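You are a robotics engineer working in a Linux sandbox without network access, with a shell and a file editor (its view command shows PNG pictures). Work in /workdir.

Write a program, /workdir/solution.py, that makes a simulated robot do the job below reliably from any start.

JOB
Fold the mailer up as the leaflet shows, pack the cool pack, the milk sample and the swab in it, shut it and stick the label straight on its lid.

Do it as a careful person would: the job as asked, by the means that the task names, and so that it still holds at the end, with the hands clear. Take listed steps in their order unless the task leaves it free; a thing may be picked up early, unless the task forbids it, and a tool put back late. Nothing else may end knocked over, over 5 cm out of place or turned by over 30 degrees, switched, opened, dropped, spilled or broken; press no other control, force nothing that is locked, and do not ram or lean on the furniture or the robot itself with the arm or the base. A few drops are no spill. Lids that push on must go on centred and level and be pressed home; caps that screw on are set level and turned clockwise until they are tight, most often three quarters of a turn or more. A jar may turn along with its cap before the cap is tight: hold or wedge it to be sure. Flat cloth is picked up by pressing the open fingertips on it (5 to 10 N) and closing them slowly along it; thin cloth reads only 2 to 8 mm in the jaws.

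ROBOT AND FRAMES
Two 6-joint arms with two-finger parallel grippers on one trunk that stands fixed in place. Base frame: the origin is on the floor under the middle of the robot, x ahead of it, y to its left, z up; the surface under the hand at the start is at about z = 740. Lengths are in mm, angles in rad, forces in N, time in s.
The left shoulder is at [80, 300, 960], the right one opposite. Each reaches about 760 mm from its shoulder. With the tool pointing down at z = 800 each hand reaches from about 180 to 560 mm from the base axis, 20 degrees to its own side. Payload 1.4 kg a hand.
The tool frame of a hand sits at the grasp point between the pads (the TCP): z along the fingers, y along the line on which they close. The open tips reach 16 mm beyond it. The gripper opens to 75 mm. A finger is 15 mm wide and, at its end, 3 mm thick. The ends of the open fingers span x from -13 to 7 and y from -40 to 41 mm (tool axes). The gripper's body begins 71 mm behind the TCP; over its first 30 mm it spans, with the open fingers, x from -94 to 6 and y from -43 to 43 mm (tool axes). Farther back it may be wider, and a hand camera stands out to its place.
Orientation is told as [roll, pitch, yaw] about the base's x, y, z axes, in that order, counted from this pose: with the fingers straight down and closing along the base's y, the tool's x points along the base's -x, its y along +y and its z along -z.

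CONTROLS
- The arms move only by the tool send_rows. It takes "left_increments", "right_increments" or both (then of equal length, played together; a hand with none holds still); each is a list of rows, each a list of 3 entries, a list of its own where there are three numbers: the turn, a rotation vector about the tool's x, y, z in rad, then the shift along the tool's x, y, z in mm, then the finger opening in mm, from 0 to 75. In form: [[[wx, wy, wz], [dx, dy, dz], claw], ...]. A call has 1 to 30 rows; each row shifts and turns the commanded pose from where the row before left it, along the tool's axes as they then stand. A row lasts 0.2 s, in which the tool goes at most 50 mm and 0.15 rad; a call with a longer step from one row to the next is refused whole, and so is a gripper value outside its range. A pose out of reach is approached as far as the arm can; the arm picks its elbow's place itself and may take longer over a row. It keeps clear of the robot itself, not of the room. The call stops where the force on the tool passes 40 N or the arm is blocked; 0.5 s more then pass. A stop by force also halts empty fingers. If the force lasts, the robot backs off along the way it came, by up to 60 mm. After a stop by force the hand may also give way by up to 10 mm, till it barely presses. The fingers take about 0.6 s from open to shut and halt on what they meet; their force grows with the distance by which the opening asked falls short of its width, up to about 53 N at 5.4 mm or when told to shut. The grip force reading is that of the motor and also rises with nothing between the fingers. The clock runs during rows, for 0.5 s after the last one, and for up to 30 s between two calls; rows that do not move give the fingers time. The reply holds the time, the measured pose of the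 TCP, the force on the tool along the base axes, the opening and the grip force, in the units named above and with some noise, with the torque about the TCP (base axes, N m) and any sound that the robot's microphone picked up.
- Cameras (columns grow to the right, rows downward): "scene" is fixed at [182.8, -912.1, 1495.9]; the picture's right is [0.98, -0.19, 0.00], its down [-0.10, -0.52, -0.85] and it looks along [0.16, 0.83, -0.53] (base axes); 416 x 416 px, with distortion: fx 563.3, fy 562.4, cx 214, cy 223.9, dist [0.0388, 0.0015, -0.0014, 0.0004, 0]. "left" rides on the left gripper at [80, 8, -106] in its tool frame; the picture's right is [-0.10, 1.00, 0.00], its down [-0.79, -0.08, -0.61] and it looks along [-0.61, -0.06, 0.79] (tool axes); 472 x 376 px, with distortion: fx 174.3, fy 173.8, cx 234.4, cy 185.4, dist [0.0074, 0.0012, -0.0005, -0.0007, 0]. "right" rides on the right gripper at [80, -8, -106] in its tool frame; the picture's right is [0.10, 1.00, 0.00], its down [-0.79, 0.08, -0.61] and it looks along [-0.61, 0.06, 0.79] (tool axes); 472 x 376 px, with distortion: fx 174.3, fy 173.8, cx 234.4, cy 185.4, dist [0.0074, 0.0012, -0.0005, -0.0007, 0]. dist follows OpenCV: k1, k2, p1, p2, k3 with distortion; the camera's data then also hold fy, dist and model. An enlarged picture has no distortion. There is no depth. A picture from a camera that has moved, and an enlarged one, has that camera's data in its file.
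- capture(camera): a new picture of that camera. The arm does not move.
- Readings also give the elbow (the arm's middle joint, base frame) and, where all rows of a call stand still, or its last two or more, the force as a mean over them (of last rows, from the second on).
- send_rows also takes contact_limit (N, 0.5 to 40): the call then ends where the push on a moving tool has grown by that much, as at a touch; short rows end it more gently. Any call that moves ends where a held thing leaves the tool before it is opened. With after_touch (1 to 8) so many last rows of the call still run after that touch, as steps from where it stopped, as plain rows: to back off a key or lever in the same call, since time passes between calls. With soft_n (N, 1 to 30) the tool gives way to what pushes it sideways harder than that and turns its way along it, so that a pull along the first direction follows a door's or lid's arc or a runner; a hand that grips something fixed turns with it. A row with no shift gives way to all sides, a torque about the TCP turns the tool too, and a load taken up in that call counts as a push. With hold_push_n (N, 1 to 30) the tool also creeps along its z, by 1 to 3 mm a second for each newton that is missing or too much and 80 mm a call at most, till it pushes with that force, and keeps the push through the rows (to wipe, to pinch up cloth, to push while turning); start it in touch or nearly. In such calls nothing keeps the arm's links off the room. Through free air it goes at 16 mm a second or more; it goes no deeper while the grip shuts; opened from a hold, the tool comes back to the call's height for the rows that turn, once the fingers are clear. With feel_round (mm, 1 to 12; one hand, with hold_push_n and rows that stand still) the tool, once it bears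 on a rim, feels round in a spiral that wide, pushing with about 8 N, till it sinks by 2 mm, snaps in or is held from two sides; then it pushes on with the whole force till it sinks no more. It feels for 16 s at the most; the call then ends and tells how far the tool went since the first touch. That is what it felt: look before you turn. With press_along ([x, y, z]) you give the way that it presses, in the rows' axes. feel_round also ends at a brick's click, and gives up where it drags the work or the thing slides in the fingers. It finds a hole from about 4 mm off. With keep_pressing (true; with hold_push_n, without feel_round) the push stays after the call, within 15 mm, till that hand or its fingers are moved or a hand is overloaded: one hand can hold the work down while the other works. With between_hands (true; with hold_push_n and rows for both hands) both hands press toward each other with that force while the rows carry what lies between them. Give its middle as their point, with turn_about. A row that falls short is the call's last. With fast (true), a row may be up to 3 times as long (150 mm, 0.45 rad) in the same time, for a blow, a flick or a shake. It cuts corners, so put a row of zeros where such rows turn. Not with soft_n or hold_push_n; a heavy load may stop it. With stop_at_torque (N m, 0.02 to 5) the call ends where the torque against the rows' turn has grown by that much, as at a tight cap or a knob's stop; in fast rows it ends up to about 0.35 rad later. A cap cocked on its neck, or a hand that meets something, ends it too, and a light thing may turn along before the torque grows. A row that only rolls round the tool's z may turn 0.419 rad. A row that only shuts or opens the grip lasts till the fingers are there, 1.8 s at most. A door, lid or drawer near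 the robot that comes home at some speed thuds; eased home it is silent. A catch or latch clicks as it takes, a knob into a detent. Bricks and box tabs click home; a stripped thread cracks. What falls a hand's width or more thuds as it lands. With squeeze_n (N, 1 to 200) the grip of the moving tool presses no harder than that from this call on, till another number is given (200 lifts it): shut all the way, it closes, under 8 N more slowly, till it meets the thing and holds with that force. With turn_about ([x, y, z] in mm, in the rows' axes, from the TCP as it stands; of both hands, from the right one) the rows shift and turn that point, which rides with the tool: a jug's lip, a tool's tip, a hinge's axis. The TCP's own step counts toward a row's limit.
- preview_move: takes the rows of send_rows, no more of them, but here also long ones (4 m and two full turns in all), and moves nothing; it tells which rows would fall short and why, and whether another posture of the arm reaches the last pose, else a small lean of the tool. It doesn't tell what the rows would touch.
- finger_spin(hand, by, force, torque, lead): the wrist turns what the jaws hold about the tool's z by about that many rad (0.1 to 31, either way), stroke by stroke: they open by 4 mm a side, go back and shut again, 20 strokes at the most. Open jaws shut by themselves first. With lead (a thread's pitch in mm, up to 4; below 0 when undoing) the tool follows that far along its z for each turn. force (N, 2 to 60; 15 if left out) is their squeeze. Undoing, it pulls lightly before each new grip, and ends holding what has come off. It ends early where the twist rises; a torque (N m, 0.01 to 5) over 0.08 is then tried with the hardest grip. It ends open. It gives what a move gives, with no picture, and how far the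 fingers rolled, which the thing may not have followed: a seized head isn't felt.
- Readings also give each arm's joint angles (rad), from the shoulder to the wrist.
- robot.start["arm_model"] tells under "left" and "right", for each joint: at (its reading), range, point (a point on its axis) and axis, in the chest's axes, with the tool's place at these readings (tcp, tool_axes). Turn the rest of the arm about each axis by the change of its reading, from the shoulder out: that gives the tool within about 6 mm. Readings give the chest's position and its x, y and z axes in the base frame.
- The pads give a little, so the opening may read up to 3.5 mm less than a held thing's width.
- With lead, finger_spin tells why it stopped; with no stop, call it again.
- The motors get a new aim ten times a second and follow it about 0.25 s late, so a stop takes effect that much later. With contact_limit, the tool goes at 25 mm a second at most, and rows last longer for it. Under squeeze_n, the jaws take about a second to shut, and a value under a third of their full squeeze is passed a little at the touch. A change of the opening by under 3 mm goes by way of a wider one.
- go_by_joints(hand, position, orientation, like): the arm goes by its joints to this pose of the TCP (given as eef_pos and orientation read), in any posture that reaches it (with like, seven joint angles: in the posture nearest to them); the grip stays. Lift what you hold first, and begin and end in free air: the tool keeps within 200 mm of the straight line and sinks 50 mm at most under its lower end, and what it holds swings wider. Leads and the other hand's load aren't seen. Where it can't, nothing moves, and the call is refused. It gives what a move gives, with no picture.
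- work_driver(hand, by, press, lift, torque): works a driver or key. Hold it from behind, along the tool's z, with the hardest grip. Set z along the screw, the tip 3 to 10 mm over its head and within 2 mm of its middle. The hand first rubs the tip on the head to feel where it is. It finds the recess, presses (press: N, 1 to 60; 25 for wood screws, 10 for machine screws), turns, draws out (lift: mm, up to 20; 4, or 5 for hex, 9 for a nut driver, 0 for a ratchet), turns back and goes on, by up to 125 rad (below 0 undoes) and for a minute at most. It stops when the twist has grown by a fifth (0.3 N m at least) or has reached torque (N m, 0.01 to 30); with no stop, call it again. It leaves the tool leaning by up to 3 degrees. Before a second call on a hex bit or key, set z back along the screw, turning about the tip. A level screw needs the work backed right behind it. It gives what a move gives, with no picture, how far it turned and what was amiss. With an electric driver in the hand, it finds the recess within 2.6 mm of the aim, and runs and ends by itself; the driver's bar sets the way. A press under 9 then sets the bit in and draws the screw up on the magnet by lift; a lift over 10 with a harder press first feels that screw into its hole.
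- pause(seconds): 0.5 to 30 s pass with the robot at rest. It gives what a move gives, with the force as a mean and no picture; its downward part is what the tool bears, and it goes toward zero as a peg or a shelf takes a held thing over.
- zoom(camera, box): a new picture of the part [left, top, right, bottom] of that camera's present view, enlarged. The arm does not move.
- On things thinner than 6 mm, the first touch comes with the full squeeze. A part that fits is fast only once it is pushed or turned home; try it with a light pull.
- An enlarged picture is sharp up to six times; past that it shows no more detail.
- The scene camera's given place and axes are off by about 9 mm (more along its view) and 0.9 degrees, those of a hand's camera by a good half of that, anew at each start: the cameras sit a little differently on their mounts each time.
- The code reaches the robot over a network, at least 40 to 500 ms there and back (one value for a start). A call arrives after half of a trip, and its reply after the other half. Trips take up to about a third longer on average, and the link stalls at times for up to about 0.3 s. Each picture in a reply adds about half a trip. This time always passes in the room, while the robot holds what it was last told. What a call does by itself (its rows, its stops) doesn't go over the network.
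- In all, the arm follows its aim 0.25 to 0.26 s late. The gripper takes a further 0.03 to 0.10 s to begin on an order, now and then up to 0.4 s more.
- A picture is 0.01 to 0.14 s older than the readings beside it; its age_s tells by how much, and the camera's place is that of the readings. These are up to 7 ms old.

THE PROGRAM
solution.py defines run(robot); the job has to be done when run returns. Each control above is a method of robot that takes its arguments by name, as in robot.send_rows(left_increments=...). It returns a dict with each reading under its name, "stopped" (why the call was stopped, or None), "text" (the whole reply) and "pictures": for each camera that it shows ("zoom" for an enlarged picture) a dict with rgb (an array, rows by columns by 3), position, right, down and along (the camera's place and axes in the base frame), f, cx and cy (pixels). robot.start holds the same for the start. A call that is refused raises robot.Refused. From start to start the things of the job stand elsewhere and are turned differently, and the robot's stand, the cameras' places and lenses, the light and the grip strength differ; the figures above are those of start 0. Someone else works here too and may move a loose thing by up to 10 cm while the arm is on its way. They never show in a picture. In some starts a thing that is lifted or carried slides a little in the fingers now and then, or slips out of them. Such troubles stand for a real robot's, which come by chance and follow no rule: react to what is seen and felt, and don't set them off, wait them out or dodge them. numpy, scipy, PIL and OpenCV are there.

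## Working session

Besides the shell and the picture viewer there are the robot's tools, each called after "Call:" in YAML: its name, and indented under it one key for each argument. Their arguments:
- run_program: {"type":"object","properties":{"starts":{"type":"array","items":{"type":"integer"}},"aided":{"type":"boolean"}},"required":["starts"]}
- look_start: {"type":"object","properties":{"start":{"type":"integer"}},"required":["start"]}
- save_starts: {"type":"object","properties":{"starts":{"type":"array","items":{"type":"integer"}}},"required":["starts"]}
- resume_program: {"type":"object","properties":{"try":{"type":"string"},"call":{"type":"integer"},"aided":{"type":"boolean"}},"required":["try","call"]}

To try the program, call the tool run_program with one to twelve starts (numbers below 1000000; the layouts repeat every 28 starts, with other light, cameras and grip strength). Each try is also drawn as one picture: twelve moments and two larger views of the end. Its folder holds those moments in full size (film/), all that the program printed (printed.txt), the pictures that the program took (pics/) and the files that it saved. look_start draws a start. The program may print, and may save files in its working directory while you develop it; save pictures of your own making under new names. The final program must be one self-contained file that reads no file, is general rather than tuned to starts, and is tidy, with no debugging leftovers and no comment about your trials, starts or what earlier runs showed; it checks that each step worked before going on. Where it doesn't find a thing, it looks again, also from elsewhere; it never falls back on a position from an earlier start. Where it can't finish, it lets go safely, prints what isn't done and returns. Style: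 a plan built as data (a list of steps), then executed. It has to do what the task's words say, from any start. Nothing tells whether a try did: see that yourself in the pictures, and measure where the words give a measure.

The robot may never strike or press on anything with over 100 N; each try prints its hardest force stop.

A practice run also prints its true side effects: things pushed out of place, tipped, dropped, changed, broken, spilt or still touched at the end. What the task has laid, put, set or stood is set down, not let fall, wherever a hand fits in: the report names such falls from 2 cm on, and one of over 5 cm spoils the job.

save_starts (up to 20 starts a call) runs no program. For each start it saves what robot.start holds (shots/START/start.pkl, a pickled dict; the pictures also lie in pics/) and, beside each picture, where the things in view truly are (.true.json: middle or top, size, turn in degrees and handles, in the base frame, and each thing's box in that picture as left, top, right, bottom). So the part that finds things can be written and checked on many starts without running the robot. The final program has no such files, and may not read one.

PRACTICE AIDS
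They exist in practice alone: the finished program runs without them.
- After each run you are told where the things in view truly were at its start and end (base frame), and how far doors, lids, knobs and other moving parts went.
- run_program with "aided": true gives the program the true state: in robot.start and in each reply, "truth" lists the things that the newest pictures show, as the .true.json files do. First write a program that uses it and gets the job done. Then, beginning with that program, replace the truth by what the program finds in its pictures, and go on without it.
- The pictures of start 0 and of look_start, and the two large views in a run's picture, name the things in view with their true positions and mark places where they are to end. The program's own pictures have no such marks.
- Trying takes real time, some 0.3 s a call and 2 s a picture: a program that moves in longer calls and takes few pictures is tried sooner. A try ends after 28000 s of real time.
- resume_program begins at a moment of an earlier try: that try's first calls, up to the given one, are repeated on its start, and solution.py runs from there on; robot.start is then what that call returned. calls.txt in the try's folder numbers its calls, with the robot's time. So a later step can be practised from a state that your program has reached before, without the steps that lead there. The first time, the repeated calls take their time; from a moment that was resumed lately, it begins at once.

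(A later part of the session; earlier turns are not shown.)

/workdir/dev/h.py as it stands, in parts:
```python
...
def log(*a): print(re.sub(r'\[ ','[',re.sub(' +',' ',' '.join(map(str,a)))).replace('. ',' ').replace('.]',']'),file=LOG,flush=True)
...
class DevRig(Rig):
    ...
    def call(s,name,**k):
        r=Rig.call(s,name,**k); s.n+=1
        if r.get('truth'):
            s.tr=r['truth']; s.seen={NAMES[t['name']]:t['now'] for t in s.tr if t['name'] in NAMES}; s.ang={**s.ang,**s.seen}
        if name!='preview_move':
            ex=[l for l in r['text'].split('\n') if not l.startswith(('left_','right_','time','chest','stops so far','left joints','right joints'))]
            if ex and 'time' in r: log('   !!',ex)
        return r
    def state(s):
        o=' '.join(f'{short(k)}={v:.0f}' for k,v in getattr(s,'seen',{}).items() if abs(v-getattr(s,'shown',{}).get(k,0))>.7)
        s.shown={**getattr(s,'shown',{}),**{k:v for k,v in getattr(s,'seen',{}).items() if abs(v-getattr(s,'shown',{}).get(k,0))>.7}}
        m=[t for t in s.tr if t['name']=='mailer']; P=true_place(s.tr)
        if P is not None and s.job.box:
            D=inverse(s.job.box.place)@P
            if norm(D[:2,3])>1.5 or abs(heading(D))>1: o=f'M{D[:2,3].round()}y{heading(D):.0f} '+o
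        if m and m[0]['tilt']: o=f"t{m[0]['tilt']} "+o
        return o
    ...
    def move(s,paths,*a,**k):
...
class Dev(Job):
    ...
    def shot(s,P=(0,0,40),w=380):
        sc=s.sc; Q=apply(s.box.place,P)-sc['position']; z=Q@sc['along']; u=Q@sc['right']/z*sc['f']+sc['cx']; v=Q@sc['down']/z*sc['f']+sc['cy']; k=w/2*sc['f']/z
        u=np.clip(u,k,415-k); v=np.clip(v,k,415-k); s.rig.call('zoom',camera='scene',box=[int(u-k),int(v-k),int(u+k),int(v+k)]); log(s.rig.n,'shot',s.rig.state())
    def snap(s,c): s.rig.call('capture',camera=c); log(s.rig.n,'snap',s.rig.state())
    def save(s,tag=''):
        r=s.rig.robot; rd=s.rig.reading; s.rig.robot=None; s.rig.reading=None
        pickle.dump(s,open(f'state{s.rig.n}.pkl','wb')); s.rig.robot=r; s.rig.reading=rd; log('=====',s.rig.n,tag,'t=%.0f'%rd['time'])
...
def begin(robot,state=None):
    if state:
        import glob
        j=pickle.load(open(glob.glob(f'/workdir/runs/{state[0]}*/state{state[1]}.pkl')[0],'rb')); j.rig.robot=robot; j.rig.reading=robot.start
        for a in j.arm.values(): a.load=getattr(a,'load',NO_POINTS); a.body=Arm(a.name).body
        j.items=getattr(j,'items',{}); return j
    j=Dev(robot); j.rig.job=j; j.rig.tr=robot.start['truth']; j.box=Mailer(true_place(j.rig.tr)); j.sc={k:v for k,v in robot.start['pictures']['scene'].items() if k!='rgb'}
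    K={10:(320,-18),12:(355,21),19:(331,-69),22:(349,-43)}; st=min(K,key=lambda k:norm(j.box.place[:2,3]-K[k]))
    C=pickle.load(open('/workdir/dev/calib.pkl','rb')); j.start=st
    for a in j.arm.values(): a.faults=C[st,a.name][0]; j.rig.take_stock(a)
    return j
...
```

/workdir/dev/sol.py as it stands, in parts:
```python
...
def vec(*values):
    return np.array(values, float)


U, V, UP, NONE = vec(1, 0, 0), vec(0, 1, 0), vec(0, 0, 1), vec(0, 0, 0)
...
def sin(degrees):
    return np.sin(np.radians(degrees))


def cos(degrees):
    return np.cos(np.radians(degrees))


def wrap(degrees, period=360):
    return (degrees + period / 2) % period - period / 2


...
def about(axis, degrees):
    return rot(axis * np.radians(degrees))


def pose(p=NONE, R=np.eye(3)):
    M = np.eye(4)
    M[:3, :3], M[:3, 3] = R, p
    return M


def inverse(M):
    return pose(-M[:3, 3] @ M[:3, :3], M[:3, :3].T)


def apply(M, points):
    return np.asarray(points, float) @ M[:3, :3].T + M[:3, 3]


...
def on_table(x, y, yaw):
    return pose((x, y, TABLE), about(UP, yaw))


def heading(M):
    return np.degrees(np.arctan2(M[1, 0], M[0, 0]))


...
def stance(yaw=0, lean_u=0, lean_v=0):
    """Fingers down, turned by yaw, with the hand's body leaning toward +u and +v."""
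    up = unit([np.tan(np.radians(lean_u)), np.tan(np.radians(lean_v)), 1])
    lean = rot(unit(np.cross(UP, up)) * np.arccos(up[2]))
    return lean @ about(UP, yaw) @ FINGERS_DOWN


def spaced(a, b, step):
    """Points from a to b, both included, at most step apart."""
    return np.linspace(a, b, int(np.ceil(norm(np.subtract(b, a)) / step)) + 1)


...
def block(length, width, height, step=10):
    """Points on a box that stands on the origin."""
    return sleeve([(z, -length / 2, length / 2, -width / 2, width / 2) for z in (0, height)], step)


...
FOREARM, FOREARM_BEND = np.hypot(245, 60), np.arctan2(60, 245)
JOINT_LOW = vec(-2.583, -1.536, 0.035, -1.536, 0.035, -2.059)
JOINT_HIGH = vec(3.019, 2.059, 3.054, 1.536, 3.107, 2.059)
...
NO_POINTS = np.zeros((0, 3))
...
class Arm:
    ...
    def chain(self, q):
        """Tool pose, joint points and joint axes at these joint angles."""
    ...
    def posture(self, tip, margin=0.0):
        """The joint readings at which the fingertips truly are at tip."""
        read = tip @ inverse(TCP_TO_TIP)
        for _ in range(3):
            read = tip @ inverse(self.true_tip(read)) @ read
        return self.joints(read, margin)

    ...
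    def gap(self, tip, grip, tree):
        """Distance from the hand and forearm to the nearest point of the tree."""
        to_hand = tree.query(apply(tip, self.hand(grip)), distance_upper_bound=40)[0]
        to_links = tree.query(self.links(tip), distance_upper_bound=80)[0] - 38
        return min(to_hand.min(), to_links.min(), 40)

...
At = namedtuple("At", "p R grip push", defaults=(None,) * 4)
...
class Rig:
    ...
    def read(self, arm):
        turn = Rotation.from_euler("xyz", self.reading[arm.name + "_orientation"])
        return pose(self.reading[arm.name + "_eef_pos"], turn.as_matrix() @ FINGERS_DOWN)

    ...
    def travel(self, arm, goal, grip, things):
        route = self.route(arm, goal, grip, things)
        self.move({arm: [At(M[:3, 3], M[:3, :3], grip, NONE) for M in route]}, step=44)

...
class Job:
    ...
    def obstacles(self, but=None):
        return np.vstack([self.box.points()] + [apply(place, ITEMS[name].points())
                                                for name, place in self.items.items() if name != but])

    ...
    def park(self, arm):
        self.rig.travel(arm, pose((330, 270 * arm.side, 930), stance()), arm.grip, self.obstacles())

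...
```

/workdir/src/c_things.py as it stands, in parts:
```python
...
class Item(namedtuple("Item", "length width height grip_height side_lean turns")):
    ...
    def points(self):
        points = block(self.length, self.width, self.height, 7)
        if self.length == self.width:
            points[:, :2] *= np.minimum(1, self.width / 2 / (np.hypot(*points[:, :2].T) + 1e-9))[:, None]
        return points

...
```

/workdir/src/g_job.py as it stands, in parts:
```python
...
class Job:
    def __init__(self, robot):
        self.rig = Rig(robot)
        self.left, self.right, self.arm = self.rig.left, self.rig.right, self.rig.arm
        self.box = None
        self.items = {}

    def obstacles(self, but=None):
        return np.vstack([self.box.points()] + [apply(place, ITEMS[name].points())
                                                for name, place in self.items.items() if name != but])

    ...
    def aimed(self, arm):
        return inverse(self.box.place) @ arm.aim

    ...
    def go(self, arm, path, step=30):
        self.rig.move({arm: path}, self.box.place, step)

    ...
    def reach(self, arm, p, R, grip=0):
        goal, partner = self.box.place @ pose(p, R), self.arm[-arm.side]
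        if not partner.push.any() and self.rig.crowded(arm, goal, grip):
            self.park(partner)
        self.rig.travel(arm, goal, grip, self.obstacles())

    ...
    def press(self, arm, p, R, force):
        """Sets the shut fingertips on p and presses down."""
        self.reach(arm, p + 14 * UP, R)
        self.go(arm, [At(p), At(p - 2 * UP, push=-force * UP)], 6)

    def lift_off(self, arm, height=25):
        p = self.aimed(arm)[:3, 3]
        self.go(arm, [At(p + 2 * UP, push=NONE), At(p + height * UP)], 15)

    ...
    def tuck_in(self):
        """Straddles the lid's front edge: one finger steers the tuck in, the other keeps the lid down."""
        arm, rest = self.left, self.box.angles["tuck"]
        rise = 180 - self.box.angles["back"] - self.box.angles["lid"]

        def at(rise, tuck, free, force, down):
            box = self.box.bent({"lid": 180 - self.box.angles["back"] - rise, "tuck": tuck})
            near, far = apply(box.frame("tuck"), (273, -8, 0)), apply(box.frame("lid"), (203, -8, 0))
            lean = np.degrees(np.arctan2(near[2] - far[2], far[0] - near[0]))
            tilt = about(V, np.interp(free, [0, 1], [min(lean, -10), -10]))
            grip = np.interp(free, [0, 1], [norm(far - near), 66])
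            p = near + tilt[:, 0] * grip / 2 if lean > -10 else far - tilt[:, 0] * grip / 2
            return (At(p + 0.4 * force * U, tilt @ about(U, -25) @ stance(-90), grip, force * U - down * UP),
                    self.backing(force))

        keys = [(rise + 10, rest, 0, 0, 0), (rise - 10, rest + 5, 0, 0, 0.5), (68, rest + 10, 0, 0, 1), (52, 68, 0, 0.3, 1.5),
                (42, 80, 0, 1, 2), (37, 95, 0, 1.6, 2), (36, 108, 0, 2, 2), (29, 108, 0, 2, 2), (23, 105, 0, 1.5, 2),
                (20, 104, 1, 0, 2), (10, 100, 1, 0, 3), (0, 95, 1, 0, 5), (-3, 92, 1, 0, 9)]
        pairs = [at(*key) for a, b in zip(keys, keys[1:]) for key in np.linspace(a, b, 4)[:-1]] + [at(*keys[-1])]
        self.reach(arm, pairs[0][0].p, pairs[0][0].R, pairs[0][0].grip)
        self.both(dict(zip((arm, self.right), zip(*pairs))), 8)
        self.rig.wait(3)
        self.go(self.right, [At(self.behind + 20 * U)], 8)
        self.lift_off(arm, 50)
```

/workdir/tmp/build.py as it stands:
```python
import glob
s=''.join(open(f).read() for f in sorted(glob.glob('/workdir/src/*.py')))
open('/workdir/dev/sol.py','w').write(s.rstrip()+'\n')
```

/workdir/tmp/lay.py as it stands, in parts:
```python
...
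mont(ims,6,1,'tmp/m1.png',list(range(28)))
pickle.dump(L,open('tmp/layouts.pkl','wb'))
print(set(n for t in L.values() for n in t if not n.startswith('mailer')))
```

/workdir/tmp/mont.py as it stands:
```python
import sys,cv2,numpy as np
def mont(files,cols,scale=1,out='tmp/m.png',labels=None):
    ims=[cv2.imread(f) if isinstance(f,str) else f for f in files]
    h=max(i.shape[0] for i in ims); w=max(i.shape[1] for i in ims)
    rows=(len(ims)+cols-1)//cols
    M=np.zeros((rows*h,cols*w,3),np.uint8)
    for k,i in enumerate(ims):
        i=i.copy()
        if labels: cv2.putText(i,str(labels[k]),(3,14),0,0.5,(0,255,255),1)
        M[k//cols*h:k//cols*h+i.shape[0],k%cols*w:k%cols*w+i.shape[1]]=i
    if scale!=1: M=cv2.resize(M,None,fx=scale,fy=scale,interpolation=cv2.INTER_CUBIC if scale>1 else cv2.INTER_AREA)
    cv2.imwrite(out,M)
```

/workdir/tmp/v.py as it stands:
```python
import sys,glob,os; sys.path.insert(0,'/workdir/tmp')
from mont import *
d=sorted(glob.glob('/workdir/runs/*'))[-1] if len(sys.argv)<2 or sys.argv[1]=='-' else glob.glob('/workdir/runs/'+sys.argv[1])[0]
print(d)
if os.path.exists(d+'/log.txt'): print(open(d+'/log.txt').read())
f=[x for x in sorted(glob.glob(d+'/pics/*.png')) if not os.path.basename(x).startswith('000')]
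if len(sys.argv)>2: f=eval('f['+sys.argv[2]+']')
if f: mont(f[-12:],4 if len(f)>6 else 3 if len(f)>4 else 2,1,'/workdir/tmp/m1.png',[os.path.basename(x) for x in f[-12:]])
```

View /workdir/runs/047_start22/film.png

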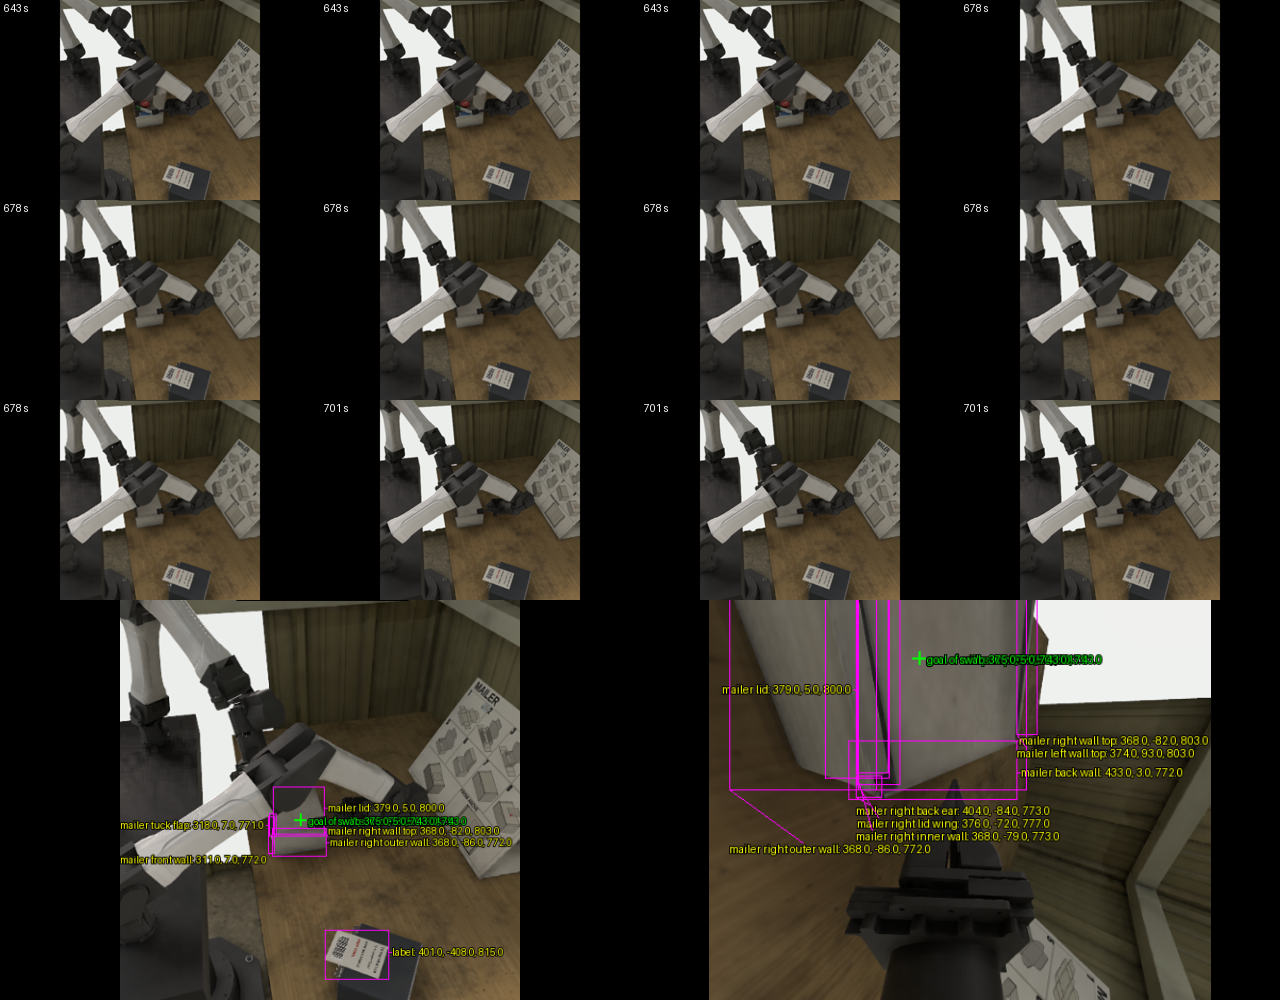

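```bash
cd /workdir; cat > solution.py <<'E'
import sys; sys.path.insert(0,'/workdir/dev')
from h import *
@guarded
def run(robot):
    j=begin(robot,('047',303)); j.rig.chop=0; rig=j.rig; a=j.right
    j.park(j.left)
    L=pose((401,-408,815),about(UP,-36))
    ob=np.vstack([j.obstacles(),apply(L@pose((38,0,-75)),block(118,120,75))])
    for p,R in [((-30,-110,10),stance(90,0,-20)),((-90,0,20),about(V,-50)@stance(90))]:
        try:
            rig.travel(a,L@pose(p,R),75,ob); j.snap('right')
        except Trouble as e: log(e)
    j.shot(apply(inverse(j.box.place),(401,-408,815)),200)
    rig.travel(a,pose((480,-150,900),stance(20,-60,0)),75,ob); j.snap('right')
    rig.call('zoom',camera='scene',box=[335,155,405,225])
    for t in rig.tr:
        if 'label' in t['name'] or 'goal' in t['name']: log(t)
E
python dev/dry.py
```

```text
[" !! ['']", "{'name': 'label', 'centre': [401.0, -408.0, 815.0], 'size': [60.0, 90.0, 0.0], 'yaw': -126.0, 'tilt': 0, 'foot_top_z': [814.0, 816.0]}"]
```

Call:
resume_program:
  try: "047_start22"
  call: 303
  aided: true

```text
start 22: the program ran to its end; ended at 724 s after 13 calls; force stops 0; side effects: none; picture: runs/048_start22/film.png
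truly, at the start (base frame, mm): mailer middle [349.0, -43.0, 741.0], turned -87.0 degrees; cool pack middle [464.0, 271.0, 750.0], turned -148.0 degrees; mailer inside top [353.0, -42.0, 743.0], turned -87.0 degrees; milk sample middle [408.0, 379.0, 757.0], turned -151.0 degrees; swab middle [607.0, 174.0, 748.0], turned -168.0 degrees; label middle [401.0, -408.0, 815.0], turned -126.0 degrees; mailer left inner wall middle [339.0, 146.0, 741.0], turned to 0.0 degrees (shut 90.0, open 0.0); mailer front wall middle [260.0, -47.0, 741.0], turned to -0.0 degrees (shut 90.0, open 0.0); mailer left wall top middle [341.0, 113.0, 741.0], turned to 0.0 degrees (shut 90.0, open 0.0); mailer right front ear middle [267.0, -161.0, 741.0], turned to -0.0 degrees (shut 90.0, open 0.0); mailer left outer wall middle [343.0, 79.0, 741.0], turned to -0.0 degrees (shut 90.0, open 0.0); mailer left front ear middle [255.0, 66.0, 741.0], turned to -0.0 degrees (shut 90.0, open 0.0); mailer left back ear middle [431.0, 76.0, 741.0], turned to 0.0 degrees (shut 90.0, open 0.0); mailer right outer wall middle [355.0, -164.0, 741.0], turned to -0.0 degrees (shut 90.0, open 0.0); mailer right wall top middle [357.0, -198.0, 741.0], turned to 0.0 degrees (shut 90.0, open 0.0); mailer back wall middle [439.0, -38.0, 741.0], turned to -0.0 degrees (shut 90.0, open 0.0)
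truly, at the end (base frame, mm): mailer middle [371.0, 5.0, 741.0], turned -92.0 degrees; cool pack middle [371.0, -29.0, 753.0], turned 179.0 degrees; mailer inside top [375.0, 5.0, 743.0], turned -92.0 degrees; milk sample middle [370.0, 40.0, 760.0], turned -154.0 degrees; swab middle [369.0, -13.0, 771.0], turned 138.0 degrees; label middle [401.0, -408.0, 815.0], turned -126.0 degrees; mailer right wall top middle [368.0, -82.0, 803.0], turned to 88.9 degrees (shut 90.0, open 0.0); mailer right back ear middle [404.0, -84.0, 773.0], turned to 89.5 degrees (shut 90.0, open 0.0); mailer right lid wing middle [376.0, -72.0, 777.0], turned to 95.4 degrees (shut 90.0, open 0.0); mailer right outer wall middle [368.0, -86.0, 772.0], turned to 89.5 degrees (shut 90.0, open 0.0); mailer right inner wall middle [368.0, -79.0, 773.0], turned to 90.5 degrees (shut 90.0, open 0.0); mailer right front ear middle [335.0, -81.0, 771.0], turned to 89.5 degrees (shut 90.0, open 0.0); mailer back wall middle [433.0, 3.0, 772.0], turned to 84.3 degrees (shut 90.0, open 0.0); mailer lid middle [379.0, 5.0, 800.0], turned to 98.0 degrees (shut 90.0, open 0.0); mailer left wall top middle [374.0, 93.0, 803.0], turned to 88.6 degrees (shut 90.0, open 0.0); mailer left outer wall middle [374.0, 96.0, 772.0], turned to 89.5 degrees (shut 90.0, open 0.0)
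truly, parts that move: mailer left inner wall turns from 90 (shut) to 0 (open) degrees: 0 at the start, 0 to 90.7 on the way, 90.7 at the end; mailer front wall turns from 90 (shut) to 0 (open) degrees: -0 at the start, -0 to 88.7 on the way, 88.7 at the end; mailer left wall top turns from 90 (shut) to 0 (open) degrees: 0 at the start, 0 to 88.6 on the way, 88.6 at the end; mailer right front ear turns from 90 (shut) to 0 (open) degrees: -0 at the start, -0 to 89.5 on the way, 89.5 at the end; mailer left outer wall turns from 90 (shut) to 0 (open) degrees: -0 at the start, -0 to 89.5 on the way, 89.5 at the end; mailer left front ear turns from 90 (shut) to 0 (open) degrees: -0 at the start, -0 to 89.5 on the way, 89.5 at the end; mailer left back ear turns from 90 (shut) to 0 (open) degrees: 0 at the start, 0 to 89.5 on the way, 89.5 at the end; mailer right outer wall turns from 90 (shut) to 0 (open) degrees: -0 at the start, -0 to 89.5 on the way, 89.5 at the end
```

```bash
cd /workdir; python tmp/v.py - 1:
```

```text
/workdir/runs/048_start22
308 snap 
311 snap 
312 shot 
315 snap 
{'name': 'label', 'centre': [401.0, -408.0, 815.0], 'size': [60.0, 90.0, 0.0], 'yaw': -126.0, 'tilt': 0, 'foot_top_z': [814.0, 816.0]}
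```

View /workdir/tmp/m1.png

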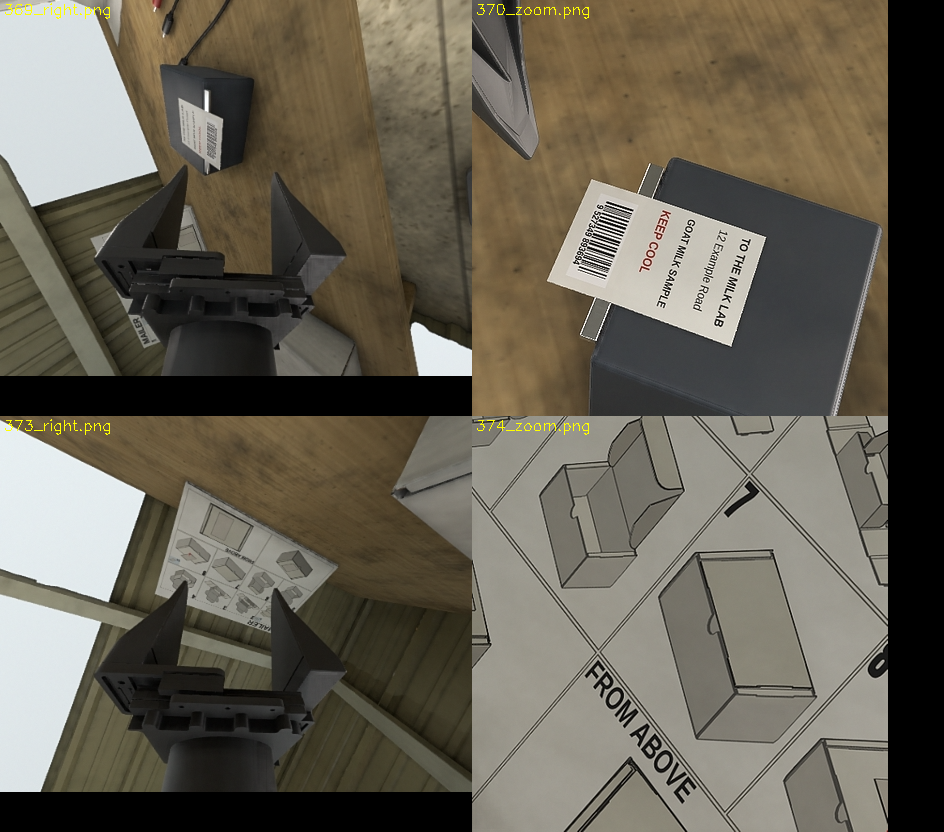

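```bash
cd /workdir; cat > tmp/a.py <<'E'
import sys,os; os.chdir('/workdir/tmp'); sys.path.insert(0,'/workdir/dev')
from h import *
j=pickle.load(open('/workdir/runs/047_start22/state303.pkl','rb'))
a=j.right; LY=pickle.load(open('layouts.pkl','rb'))
def G(tilt,psi,flip): return about(V,tilt)@about(UP,psi)@about(V,-90)@stance(90*flip)
def marg(M):
    try: q=a.posture(M,-1)
    except Trouble: return -99
    m=np.degrees(min((q-JOINT_LOW).min(),(JOINT_HIGH-q).min(),q[2]-FOREARM_BEND-.1))
    w=a.chain(q)[1][4]
    return m
combos=[(t,p,f) for t in (25,40,55) for p in (-60,-40,-20,0,20,40,60) for f in (1,-1)]
put={}
for bx in ((370,5,0),(400,0,0),(370,5,30)):
  B=on_table(*bx)
  o=[]
  for c in combos:
    R=G(*c); m=min(marg(B@pose(p,R)) for p in ((-28,-10,68),(-10,-10,130))); w=(B@pose((-28,-10,68),R))@pose((-44,0,-182))
    put[bx,c]=(m,w[0,3]); o.append(f'{c}:{m:.0f}/{w[0,3]:.0f}') if m>3 and w[0,3]>205 else 0
  print(bx,' '.join(o).replace(', ',','))
for i in range(28):
    l=LY[i]['label']; L=pose(l['centre'],about(UP,l['yaw']+90)); fd=cKDTree(apply(L@pose((37,0,-75)),block(124,120,75,5)))
    o=[]
    for c in combos:
        R=G(*c); m=min(marg(L@pose(p,R)) for p in ((-32,0,0),(-5,0,70),(-32,0,0)-35*R[:,2])); g=a.gap(L@pose((-32,0,0),R),28,fd)
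        if m>3 and g>4 and put[(370,5,0),c][0]>3 and put[(370,5,0),c][1]>205: o.append(f'{c}:{m:.0f}')
    print(i,l['centre'][:2],l['yaw']+90,' '.join(o[:7]).replace(', ',','))
E
python tmp/a.py
```

```text
(370, 5, 0) (40,-20,1):32/223 (40,40,1):23/214 (40,40,-1):6/257 (40,60,1):4/243 (55,-20,1):22/253 (55,0,1):55/238 (55,20,1):45/235 (55,40,1):30/246 (55,60,1):23/268
(400, 0, 0) (25,-20,1):21/231 (25,0,1):31/207 (25,20,-1):8/231 (25,40,1):4/220 (40,-20,1):34/253 (40,0,1):44/233 (40,20,1):39/229 (40,40,1):26/244 (40,40,-1):8/287 (40,60,1):10/273 (40,60,-1):9/331 (55,-20,1):23/283 (55,0,1):56/268 (55,20,1):48/265 (55,40,1):34/276 (55,60,1):28/298
(370, 5, 30) (25,0,-1):9/230 (25,20,1):7/215 (25,20,-1):8/280 (25,40,1):5/261 (25,40,-1):19/339 (25,60,1):18/317 (25,60,-1):19/399 (40,-20,-1):8/217 (40,0,1):33/208 (40,0,-1):20/252 (40,20,1):24/238 (40,20,-1):27/299 (40,40,1):25/281 (40,40,-1):36/352 (40,60,1):18/333 (40,60,-1):21/405 (55,-40,1):35/220 (55,-20,1):51/221 (55,-20,-1):7/248 (55,0,1):46/238 (55,0,-1):20/282 (55,20,1):38/269 (55,20,-1):29/325 (55,40,1):30/309 (55,40,-1):38/371 (55,60,1):16/354 (55,60,-1):24/414Traceback (most recent call last):
  File "/workdir/tmp/a.py", line 25, in <module>
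    R=G(*c); m=min(marg(L@pose(p,R)) for p in ((-32,0,0),(-5,0,70),(-32,0,0)-35*R[:,2])); g=a.gap(L@pose((-32,0,0),R),28,fd)
                                                                                            ~~~~~^^^^^^^^^^^^^^^^^^^^^^^^^^^
  File "/workdir/dev/sol.py", line 264, in gap
    to_links = tree.query(self.links(tip), distance_upper_bound=80)[0] - 38
                          ~~~~~~~~~~^^^^^
  File "/workdir/dev/sol.py", line 256, in links
    _, points, axes = self.chain(self.joints(tip @ inverse(TCP_TO_TIP)))
                                 ~~~~~~~~~~~^^^^^^^^^^^^^^^^^^^^^^^^^^^
  File "/workdir/dev/sol.py", line 201, in joints
    raise Trouble(f"the {self.name} hand can't reach {M[:3, 3].round()}")
sol.Trouble: the right hand can't reach [ 457. -188.  820.]
```

```bash
cd /workdir; sed -i 's/; g=a.gap(L@pose((-32,0,0),R),28,fd)/; g=a.gap(L@pose((-32,0,0),R),28,fd) if m>3 else 0/; s/^  print(bx.*$//' tmp/a.py; python tmp/a.py
```

```text
0 [495.0, -201.0] 1.0 (40,-20,1):41 (40,40,1):24 (40,40,-1):37 (40,60,1):3 (55,-20,1):51 (55,0,1):46 (55,20,1):37
1 [498.0, -356.0] -6.0 (40,-20,1):33 (40,40,-1):31 (55,-20,1):41 (55,0,1):32 (55,20,1):20
2 [239.0, -478.0] 22.0 
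3 [467.0, -400.0] 35.0 
4 [485.0, -282.0] -40.0 (40,-20,1):31 (40,40,1):14 (40,40,-1):6 (40,60,1):4 (55,-20,1):21 (55,0,1):53 (55,20,1):41
5 [415.0, -405.0] -25.0 (40,-20,1):30 (40,40,1):11 (40,40,-1):28 (55,-20,1):41 (55,0,1):27 (55,20,1):21 (55,40,1):13
6 [374.0, -502.0] 29.0 
7 [358.0, -398.0] 12.0 (40,40,-1):17 (55,-20,1):4
8 [398.0, -356.0] -19.0 (40,-20,1):27 (40,40,1):5 (40,40,-1):22 (55,-20,1):37 (55,0,1):23 (55,20,1):16 (55,40,1):12
9 [496.0, -418.0] 9.0 (40,-20,1):17 (40,40,-1):22 (55,-20,1):15 (55,0,1):3
10 [535.0, -385.0] 15.0 (40,-20,1):15 (40,40,-1):15 (55,-20,1):13
11 [408.0, -363.0] -19.0 (40,-20,1):28 (40,40,1):8 (40,40,-1):25 (55,-20,1):38 (55,0,1):24 (55,20,1):18 (55,40,1):12
12 [440.0, -296.0] -6.0 (40,-20,1):29 (40,40,1):10 (40,40,-1):32 (55,-20,1):42 (55,0,1):29 (55,20,1):24 (55,40,1):10
13 [375.0, -403.0] 6.0 (40,40,-1):26 (55,-20,1):10
14 [512.0, -341.0] -11.0 (40,-20,1):43 (40,40,1):16 (40,40,-1):35 (55,-20,1):49 (55,0,1):40 (55,20,1):30 (55,40,1):15
15 [536.0, -360.0] -1.0 (40,-20,1):34 (40,40,-1):31 (55,-20,1):34 (55,0,1):26 (55,20,1):14
16 [606.0, -245.0] 9.0 (40,-20,1):35 (40,40,1):6 (40,40,-1):33 (55,-20,1):36 (55,0,1):29 (55,20,1):19 (55,40,1):4
17 [552.0, -466.0] 3.0 (40,-20,1):18 (40,40,-1):20 (55,-20,1):16 (55,0,1):7
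18 [524.0, -260.0] -1.0 (40,-20,1):45 (40,40,1):17 (40,40,-1):36 (55,-20,1):49 (55,0,1):39 (55,20,1):30 (55,40,1):16
19 [422.0, -390.0] -16.0 (40,-20,1):23 (40,40,-1):31 (55,-20,1):36 (55,0,1):25 (55,20,1):23
20 [342.0, -446.0] -32.0 (40,-20,1):17 (40,40,-1):24 (55,-20,1):28 (55,0,1):16 (55,20,1):12
21 [533.0, -410.0] 34.0 
22 [401.0, -408.0] -36.0 (40,-20,1):35 (40,40,-1):14 (55,-20,1):48 (55,0,1):31 (55,20,1):18 (55,40,1):16
23 [571.0, -226.0] -31.0 (40,-20,1):25 (40,40,1):35 (40,40,-1):8 (40,60,1):23 (55,0,1):46 (55,20,1):62 (55,40,1):45
24 [436.0, -439.0] -12.0 (40,-20,1):18 (40,40,-1):29 (55,-20,1):33 (55,0,1):25 (55,20,1):8
25 [509.0, -223.0] -26.0 (40,-20,1):34 (40,40,1):19 (40,40,-1):12 (40,60,1):16 (55,-20,1):26 (55,0,1):56 (55,20,1):45
26 [498.0, -419.0] -27.0 (40,-20,1):41 (40,40,1):25 (40,40,-1):37 (40,60,1):4 (55,-20,1):51 (55,0,1):46 (55,20,1):38
27 [519.0, -383.0] 38.0 
```

```bash
cd /workdir; cat > tmp/a.py <<'E'
import sys,os; os.chdir('/workdir/tmp'); sys.path.insert(0,'/workdir/dev')
from h import *
j=pickle.load(open('/workdir/runs/047_start22/state303.pkl','rb'))
a=j.right; LY=pickle.load(open('layouts.pkl','rb'))
def G(tilt,psi,flip): return about(V,tilt)@about(UP,psi)@about(V,-90)@stance(90*flip)
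def marg(M):
    try: q=a.posture(M,-1)
    except Trouble: return -99
    return np.degrees(min((q-JOINT_LOW).min(),(JOINT_HIGH-q).min(),q[2]-FOREARM_BEND-.1))
PS=range(-80,81,10)
print('psi      ',' '.join(f'{p:3d}' for p in PS))
def table(name,f):
    for fl in (1,-1):
        for t in (20,30,40,50,60):
            r=[f(G(t,p,fl)) for p in PS]
            if max(r)>3: print(f'{name:6s}{fl:2d} {t}',' '.join(f'{x:3.0f}' if x>3 else '  .' for x in r))
for bx in ((370,5,0),(370,5,-30)):
    B=on_table(*bx)
    table('box%d'%bx[2],lambda R:min(marg(B@pose(p,R)) for p in ((-28,-10,68),(-10,-10,130))) if ((B@pose((-28,-10,68),R))@pose((-44,0,-182)))[0,3]>210 else -1)
for i in (2,3,6,21,27):
    l=LY[i]['label']; L=pose(l['centre'],about(UP,l['yaw']+90)); fd=cKDTree(apply(L@pose((37,0,-75)),block(124,120,75,5)))
    def f(R):
        m=min(marg(L@pose(p,R)) for p in ((-32,0,0),(-5,0,70),(-32,0,0)-35*R[:,2]))
        return m if m>3 and a.gap(L@pose((-32,0,0),R),20,fd)>2 else -1
    table('L%d'%i,f)
E
python tmp/a.py
```

```text
psi       -80 -70 -60 -50 -40 -30 -20 -10   0  10  20  30  40  50  60  70  80
box0   1 20   .   .   .   .   .   5   .   .   .   .   .   .   .   .   .   .   .
box0   1 30   .   .   .   .   .   9   .   .   .   .   .   .   .   .   .   .   .
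box0   1 40   .   .   .   .   .   8  32  37   .   .   .   .  23  17   4   .   .
box0   1 50   .   .   .   .   .   4  26  44  52  52  42  34  27  23  19   6   .
box0   1 60   .   .   .   .   .   .  18  35  49  59  49  40  33  28  25  17   .
box0  -1 30   .   .   .   .   .   .   .   .   .   .   .   7   .   .   .   .   .
box0  -1 40   .   .   .   .   .   .   .   .   .   .   .   .   6   7   .   .   .
box0  -1 50   .   .   .   .   .   .   .   .   .   .   .   .   .   3   .   .   .
box-30 1 20   .   .   .   .   .   .   .   .  10   .   .   .   .   .   .   .   .
box-30 1 30   .   .   .   .   .   .   .   .  18   .   .   .   .   .   .   .   .
box-30 1 40   .   .   .   .   .   .   .   .  22  37   .   .   .   .   .   .   .
box-30 1 50   .   .   .   .   .   .   .   .  22  43  48  51   .   .   .   .   .
box-30 1 60   .   .   .   .   .   .   .   .  22  40  58  55  43  33  25   5   .
L2    -1 20   .   .   .   .   .  14  19  21  15   4   .   .   .   .   .   .   .
L2    -1 30   .   .   .   .   4  16  28  30  26  14   3   .   .   .   .   .   .
L2    -1 40   .   .   .   .   .  14  26  37  33  21  10   .   .   .   .   .   .
L2    -1 50   .   .   .   .   .  13  24  35  36  25  14   .   .   .   .   .   .
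L2    -1 60   .   .   .   .   .  13  24  35  36  26  15   5   .   .   .   .   .
L3    -1 20   .   .   .   .   .   9  27  26  21  20  11   .   .   .   .   .   .
L3    -1 30   .   .   .   .  12  20  30  36  31  29  19   .   .   .   .   .   .
L3    -1 40   .   .   .   9  15  23  34  46  42  39  21   .   .   .   .   .   .
L3    -1 50   .   .  10  13  20  29  40  52  52  36  17   .   .   .   .   .   .
L3    -1 60   .  13  15  19  26  36  46  58  44  28  11   .   .   .   .   .   .
L6    -1 20   .   .   .   .   .  24  22  20  20   7   .   .   .   .   .   .   .
L6    -1 30   .   .   .   .  13  24  32  30  30  18   .   .   .   .   .   .   .
L6    -1 40   .   .   .   5  14  26  40  40  40  24   4   .   .   .   .   .   .
L6    -1 50   .   .   .   7  17  28  41  51  42  24   7   .   .   .   .   .   .
L6    -1 60   .   .   .  10  20  32  44  52  37  22   5   .   .   .   .   .   .
L21    1 20   .   .   .   .   .   .   4   .   .   .   .   .   .   .   .   .   .
L21    1 30   .   .   .   .   7   .   .   .   .   .   .   .   .   .   .   .   .
L21    1 40   .   .   3   .   .   .   .   .   .   .   .   .   .   .   .   .   .
L21   -1 20   .   .   .   .   .  16  31  32  24  20  13   .   .   .   .   .   .
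L21   -1 30   .   .   .   9  22  33  43  40  33  30  17   .   .   .   .   .   .
L21   -1 40   .   3  14  24  29  37  48  49  43  39  15   .   .   .   .   .   .
L21   -1 50   .  15  26  29  35  43  54  59  50  30   .   .   .   .   .   .   .
L21   -1 60   .  26  31  35  42  51  62  53  37  18   .   .   .   .   .   .   .
L27    1 30   .   .   .   .   4   .   .   .   .   .   .   .   .   .   .   .   .
L27   -1 20   .   .   .   .   .  15  31  29  23  19  10   .   .   .   .   .   .
L27   -1 30   .   .   .   6  20  30  40  38  32  29  16   .   .   .   .   .   .
L27   -1 40   .   .  10  20  25  34  44  48  42  39  15   .   .   .   .   .   .
L27   -1 50   .  11  21  24  31  39  50  58  50  32   8   .   .   .   .   .   .
L27   -1 60   .  22  26  30  37  46  58  54  39  21   .   .   .   .   .   .   .
```

```bash
cd /workdir; python - <<'E'
s=open('src/g_job.py').read()
s=s[:s.index('    def press_lid')] if '    def press_lid' in s else s
s=s.replace('''        self.items = {}
''','''        self.items = {}
        self.label = None
''',1)
s=s.replace('''        return np.vstack([self.box.points()] + [''','''        feeder = NO_POINTS if self.label is None else apply(self.label, FEEDER)
        return np.vstack([self.box.points(), feeder] + [''')
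s=s.replace("(42, 80, 0, 1, 2), (37, 95, 0, 1.6, 2), (36, 108, 0, 2, 2), (29, 108, 0, 2, 2), (23, 105, 0, 1.5, 2),","(45, 80, 0, 1.5, 1), (41, 95, 0, 2.5, 1), (39, 108, 0, 3.5, 1), (30, 109, 0, 3.5, 1), (23, 106, 0, 2.5, 2),")
s+='''
    def peel_label(self, R):
        arm, rig, start = self.right, self.rig, vec(-32, 0, 0)
        rig.travel(arm, self.label @ pose(start - 35 * R[:, 2], R), 30, self.obstacles())
        rig.move({arm: [At(start), At(), At(grip=10), At(grip=0), At(), At(), At()]}, self.label, 6)
        rig.move({arm: [At(start + s * vec(1 - cos(55), 0, sin(55))) for s in spaced(0, 110, 10)]}, self.label, 5)
        arm.load = (spaced((0, -30, 0), (0, 30, 0), 10)[:, None] + spaced(NONE, 77 * vec(cos(65), 0, -sin(65)), 10)).reshape(-1, 3) @ R

    def lay_label(self, R):
        arm, end = self.right, vec(-24.5, -10, 64)
        path = [At(end + s * vec(1 - cos(55), 0, sin(55))) for s in spaced(77, 4, 6)]
        self.reach(arm, path[0].p + 22 * UP, R)
        self.go(arm, path, 5)
        arm.load = NO_POINTS

    def leave_label(self):
        self.press(self.left, vec(15, -10, 62), stance(-90, 12, 35), 8)
        p = self.aimed(self.right)[:3, 3]
        self.go(self.right, [At(grip=10), At(), At(), At(p - 25 * U + 3 * UP), At(p - 45 * U + 20 * UP)], 4)
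        self.lift_off(self.left)
'''
open('src/g_job.py','w').write(s)
s=open('src/c_things.py').read()
s=s.rstrip()+'''

# The label's frame is in its middle, with x along it, away from the end that overhangs the feeder.
FEEDER = block(126, 120, 75) + (37, 0, -75)


'''
open('src/c_things.py','w').write(s)
s=open('dev/h.py').read()
s=s.replace("j.items=getattr(j,'items',{});","j.items=getattr(j,'items',{}); j.label=getattr(j,'label',None);")
s=s.replace("        m=[t for t in s.tr if t['name']=='mailer']; P","""        if getattr(s,'showlabel',0):
            for t in s.tr:
                if t['name']=='label': o+=f" L{apply(inverse(s.job.box.place),t['centre']).round()}y{wrap(t['yaw']+90-heading(s.job.box.place)):.0f} t{t['tilt']} z{t['foot_top_z']} s{t['size']}"
        m=[t for t in s.tr if t['name']=='mailer']; P""")
open('dev/h.py','w').write(s)
E
python tmp/build.py
cat > solution.py <<'E'
import sys; sys.path.insert(0,'/workdir/dev')
from h import *
@guarded
def run(robot):
    j=begin(robot,('047',303)); j.rig.chop=4; rig=j.rig; a=j.right; rig.showlabel=1
    j.label=pose((401,-408,815),about(UP,-36)); R=about(V,-40)@stance(90)
    j.park(j.left)
    try:
        j.peel_label(R); j.snap('right'); j.shot(apply(inverse(j.box.place),(401,-408,860)),250); j.save()
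        j.lay_label(R); j.snap('right'); j.shot((0,0,60),250); j.save()
        j.leave_label(); j.snap('right'); j.save()
    finally: j.shot((0,0,60),250)
E
python dev/dry.py
```

```text
--
lay_label right hand,link,box,joint,table [ 40. 117.   1.  51.  98.] at [-23. -10.  67.]
--
--
[" !! ['']", '320 lift_off l[15 -10 85]e[-0 0 0]F[0 0 0] | L[44 -412 75]y-34 t0 z[814.0, 816.0] s[60.0, 90.0, 0.0]']
```

Call:
resume_program:
  try: "047_start22"
  call: 303
  aided: true

```text
start 22: the program ran to its end; ended at 747 s after 24 calls; force stops 0; side effects: none; picture: runs/049_start22/film.png
truly, at the start (base frame, mm): mailer middle [349.0, -43.0, 741.0], turned -87.0 degrees; cool pack middle [464.0, 271.0, 750.0], turned -148.0 degrees; mailer inside top [353.0, -42.0, 743.0], turned -87.0 degrees; milk sample middle [408.0, 379.0, 757.0], turned -151.0 degrees; swab middle [607.0, 174.0, 748.0], turned -168.0 degrees; label middle [401.0, -408.0, 815.0], turned -126.0 degrees; mailer left inner wall middle [339.0, 146.0, 741.0], turned to 0.0 degrees (shut 90.0, open 0.0); mailer front wall middle [260.0, -47.0, 741.0], turned to -0.0 degrees (shut 90.0, open 0.0); mailer left wall top middle [341.0, 113.0, 741.0], turned to 0.0 degrees (shut 90.0, open 0.0); mailer right front ear middle [267.0, -161.0, 741.0], turned to -0.0 degrees (shut 90.0, open 0.0); mailer left outer wall middle [343.0, 79.0, 741.0], turned to -0.0 degrees (shut 90.0, open 0.0); mailer left front ear middle [255.0, 66.0, 741.0], turned to -0.0 degrees (shut 90.0, open 0.0); mailer left back ear middle [431.0, 76.0, 741.0], turned to 0.0 degrees (shut 90.0, open 0.0); mailer right outer wall middle [355.0, -164.0, 741.0], turned to -0.0 degrees (shut 90.0,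 open 0.0); mailer right wall top middle [357.0, -198.0, 741.0], turned to 0.0 degrees (shut 90.0, open 0.0); mailer back wall middle [439.0, -38.0, 741.0], turned to -0.0 degrees (shut 90.0, open 0.0)
truly, at the end (base frame, mm): mailer middle [371.0, -287.0, 741.0], turned -168.0 degrees; mailer inside top [372.0, -291.0, 743.0], turned -168.0 degrees; label middle [362.0, -305.0, 804.0], turned -168.0 degrees; mailer lid middle [373.0, -295.0, 802.0], turned to 96.1 degrees (shut 90.0, open 0.0); mailer right wall top middle [285.0, -305.0, 803.0], turned to 88.8 degrees (shut 90.0, open 0.0); mailer tuck flap middle [360.0, -235.0, 775.0], turned to 82.6 degrees (shut 90.0, open 0.0); mailer front wall middle [358.0, -229.0, 772.0], turned to 88.6 degrees (shut 90.0, open 0.0); mailer left wall top middle [457.0, -269.0, 803.0], turned to 88.6 degrees (shut 90.0, open 0.0); mailer right lid wing middle [296.0, -310.0, 779.0], turned to 93.7 degrees (shut 90.0, open 0.0); mailer right front ear middle [278.0, -273.0, 771.0], turned to 89.5 degrees (shut 90.0, open 0.0); mailer right inner wall middle [289.0, -305.0, 773.0], turned to 90.5 degrees (shut 90.0, open 0.0); mailer right outer wall middle [282.0, -306.0, 772.0], turned to 89.5 degrees (shut 90.0, open 0.0); mailer right back ear middle [293.0, -341.0, 773.0], turned to 89.5 degrees (shut 90.0, open 0.0); mailer left front ear middle [450.0, -236.0, 771.0], turned to 89.5 degrees (shut 90.0, open 0.0); mailer back wall middle [384.0, -348.0, 772.0], turned to 84.2 degrees (shut 90.0, open 0.0); mailer left inner wall middle [453.0, -269.0, 773.0], turned to 90.7 degrees (shut 90.0, open 0.0)
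truly, parts that move: mailer left inner wall turns from 90 (shut) to 0 (open) degrees: 0 at the start, 0 to 90.7 on the way, 90.7 at the end; mailer front wall turns from 90 (shut) to 0 (open) degrees: -0 at the start, -0 to 88.7 on the way, 88.6 at the end; mailer left wall top turns from 90 (shut) to 0 (open) degrees: 0 at the start, 0 to 88.6 on the way, 88.6 at the end; mailer right front ear turns from 90 (shut) to 0 (open) degrees: -0 at the start, -0 to 89.5 on the way, 89.5 at the end; mailer left outer wall turns from 90 (shut) to 0 (open) degrees: -0 at the start, -0 to 89.5 on the way, 89.5 at the end; mailer left front ear turns from 90 (shut) to 0 (open) degrees: -0 at the start, -0 to 89.5 on the way, 89.5 at the end; mailer left back ear turns from 90 (shut) to 0 (open) degrees: 0 at the start, 0 to 0 on the way, 0 at the end; mailer right outer wall turns from 90 (shut) to 0 (open) degrees: -0 at the start, -0 to 89.5 on the way, 89.5 at the end
```

```bash
cd /workdir; python tmp/v.py - 1: | sed 's/ s\[60.0, 90.0, 0.0\]//'
```

```text
/workdir/runs/049_start22
305 travel l[-50 263 190]e[0 -1 0]F[-0 0 -1]g66.4 | L[44 -412 75]y-34 t0 z[814.0, 816.0]
307 travel r[-1 -379 102]e[-0 2 0]F[4 -5 -6]g29.7 | L[44 -412 75]y-34 t0 z[814.0, 816.0]
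308 peel_label r[18 -397 81]e[1 -3 6]F[8 -8 -13]g4.1 | L[48 -414 82]y-34 t0 z[815.0, 830.0]
309 peel_label r[18 -397 82]e[1 -3 7]F[8 -8 -13]g4.0 | L[48 -414 83]y-34 t0 z[815.0, 830.0]
310 peel_label r[27 -401 99]e[-0 -0 -0]F[-0 1 0]g0.4 | L[54 -418 91]y-34 t16 z[815.0, 847.0]
 !! ['stopped in row 4 (right hand): the held thing left the tool; the commanded pose is now the measured one']
312 peel_label r[42 -411 133]e[0 -0 0]F[1 -1 -1]g0.4 | L[62 -423 108]y-34 t46 z[815.0, 880.0]
313 peel_label r[56 -421 166]e[0 -1 1]F[-1 1 1]g0.4 | L[73 -432 136]y-34 t55 z[840.0, 912.0]
314 snap L[72 -432 136]y-34 t55 z[839.0, 912.0]
315 shot L[72 -432 136]y-34 t55 z[839.0, 913.0]
===== 315 t=725
317 travel r[7 -10 150]e[-1 0 1]F[2 -1 -2]g0.4 | L[28 -12 122]y-0 t56 z[824.0, 899.0]
318 lay_label r[1 -9 114]e[-1 1 1]F[1 -0 -1]g0.4 | L[30 -12 93]y-0 t40 z[803.0, 862.0]
319 lay_label r[-9 -10 96]e[-1 0 1]F[2 -0 -1]g0.4 | L[24 -12 84]y-0 t24 z[804.0, 844.0]
320 lay_label r[-17 -9 79]e[1 1 2]F[1 -0 -0]g0.7 | M[-2 0]y-0 L[18 -12 75]y-0 t0 z[804.0, 827.0]
321 lay_label r[-20 -9 74]e[3 1 6]F[3 -0 -4]g1.2 | M[-4 0]y-0 L[15 -12 72]y-0 t3 z[801.0, 823.0]
322 snap M[-4 0]y-0 L[15 -12 72]y-0 t3 z[801.0, 823.0]
323 shot M[-4 0]y-0 lw=102 L[15 -12 72]y-0 t3 z[801.0, 823.0]
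===== 323 t=739
 !! ['stopped in row 29 (right hand): the held thing left the tool; the commanded pose is now the measured one']
325 travel r[-18 -256 171]e[14 20 -19]F[-1 5 30]g0.4 | M[10 -292]y-76 lid=96 tuck=83 rw=94 L[1 -310 64]y-76 t0 z[803.0, 804.0]
326 shot M[10 -292]y-76 L[1 -310 64]y-76 t0 z[803.0, 804.0]
sol.Trouble: send_rows was refused: row 1 steps farther than a row can; nothing moved
call:421 < call:24 < play:476 < move:463 < move:50 < travel:554 < park:593 < reach:589 < press:597 < leave_label:932 < run:11 < run:91
```

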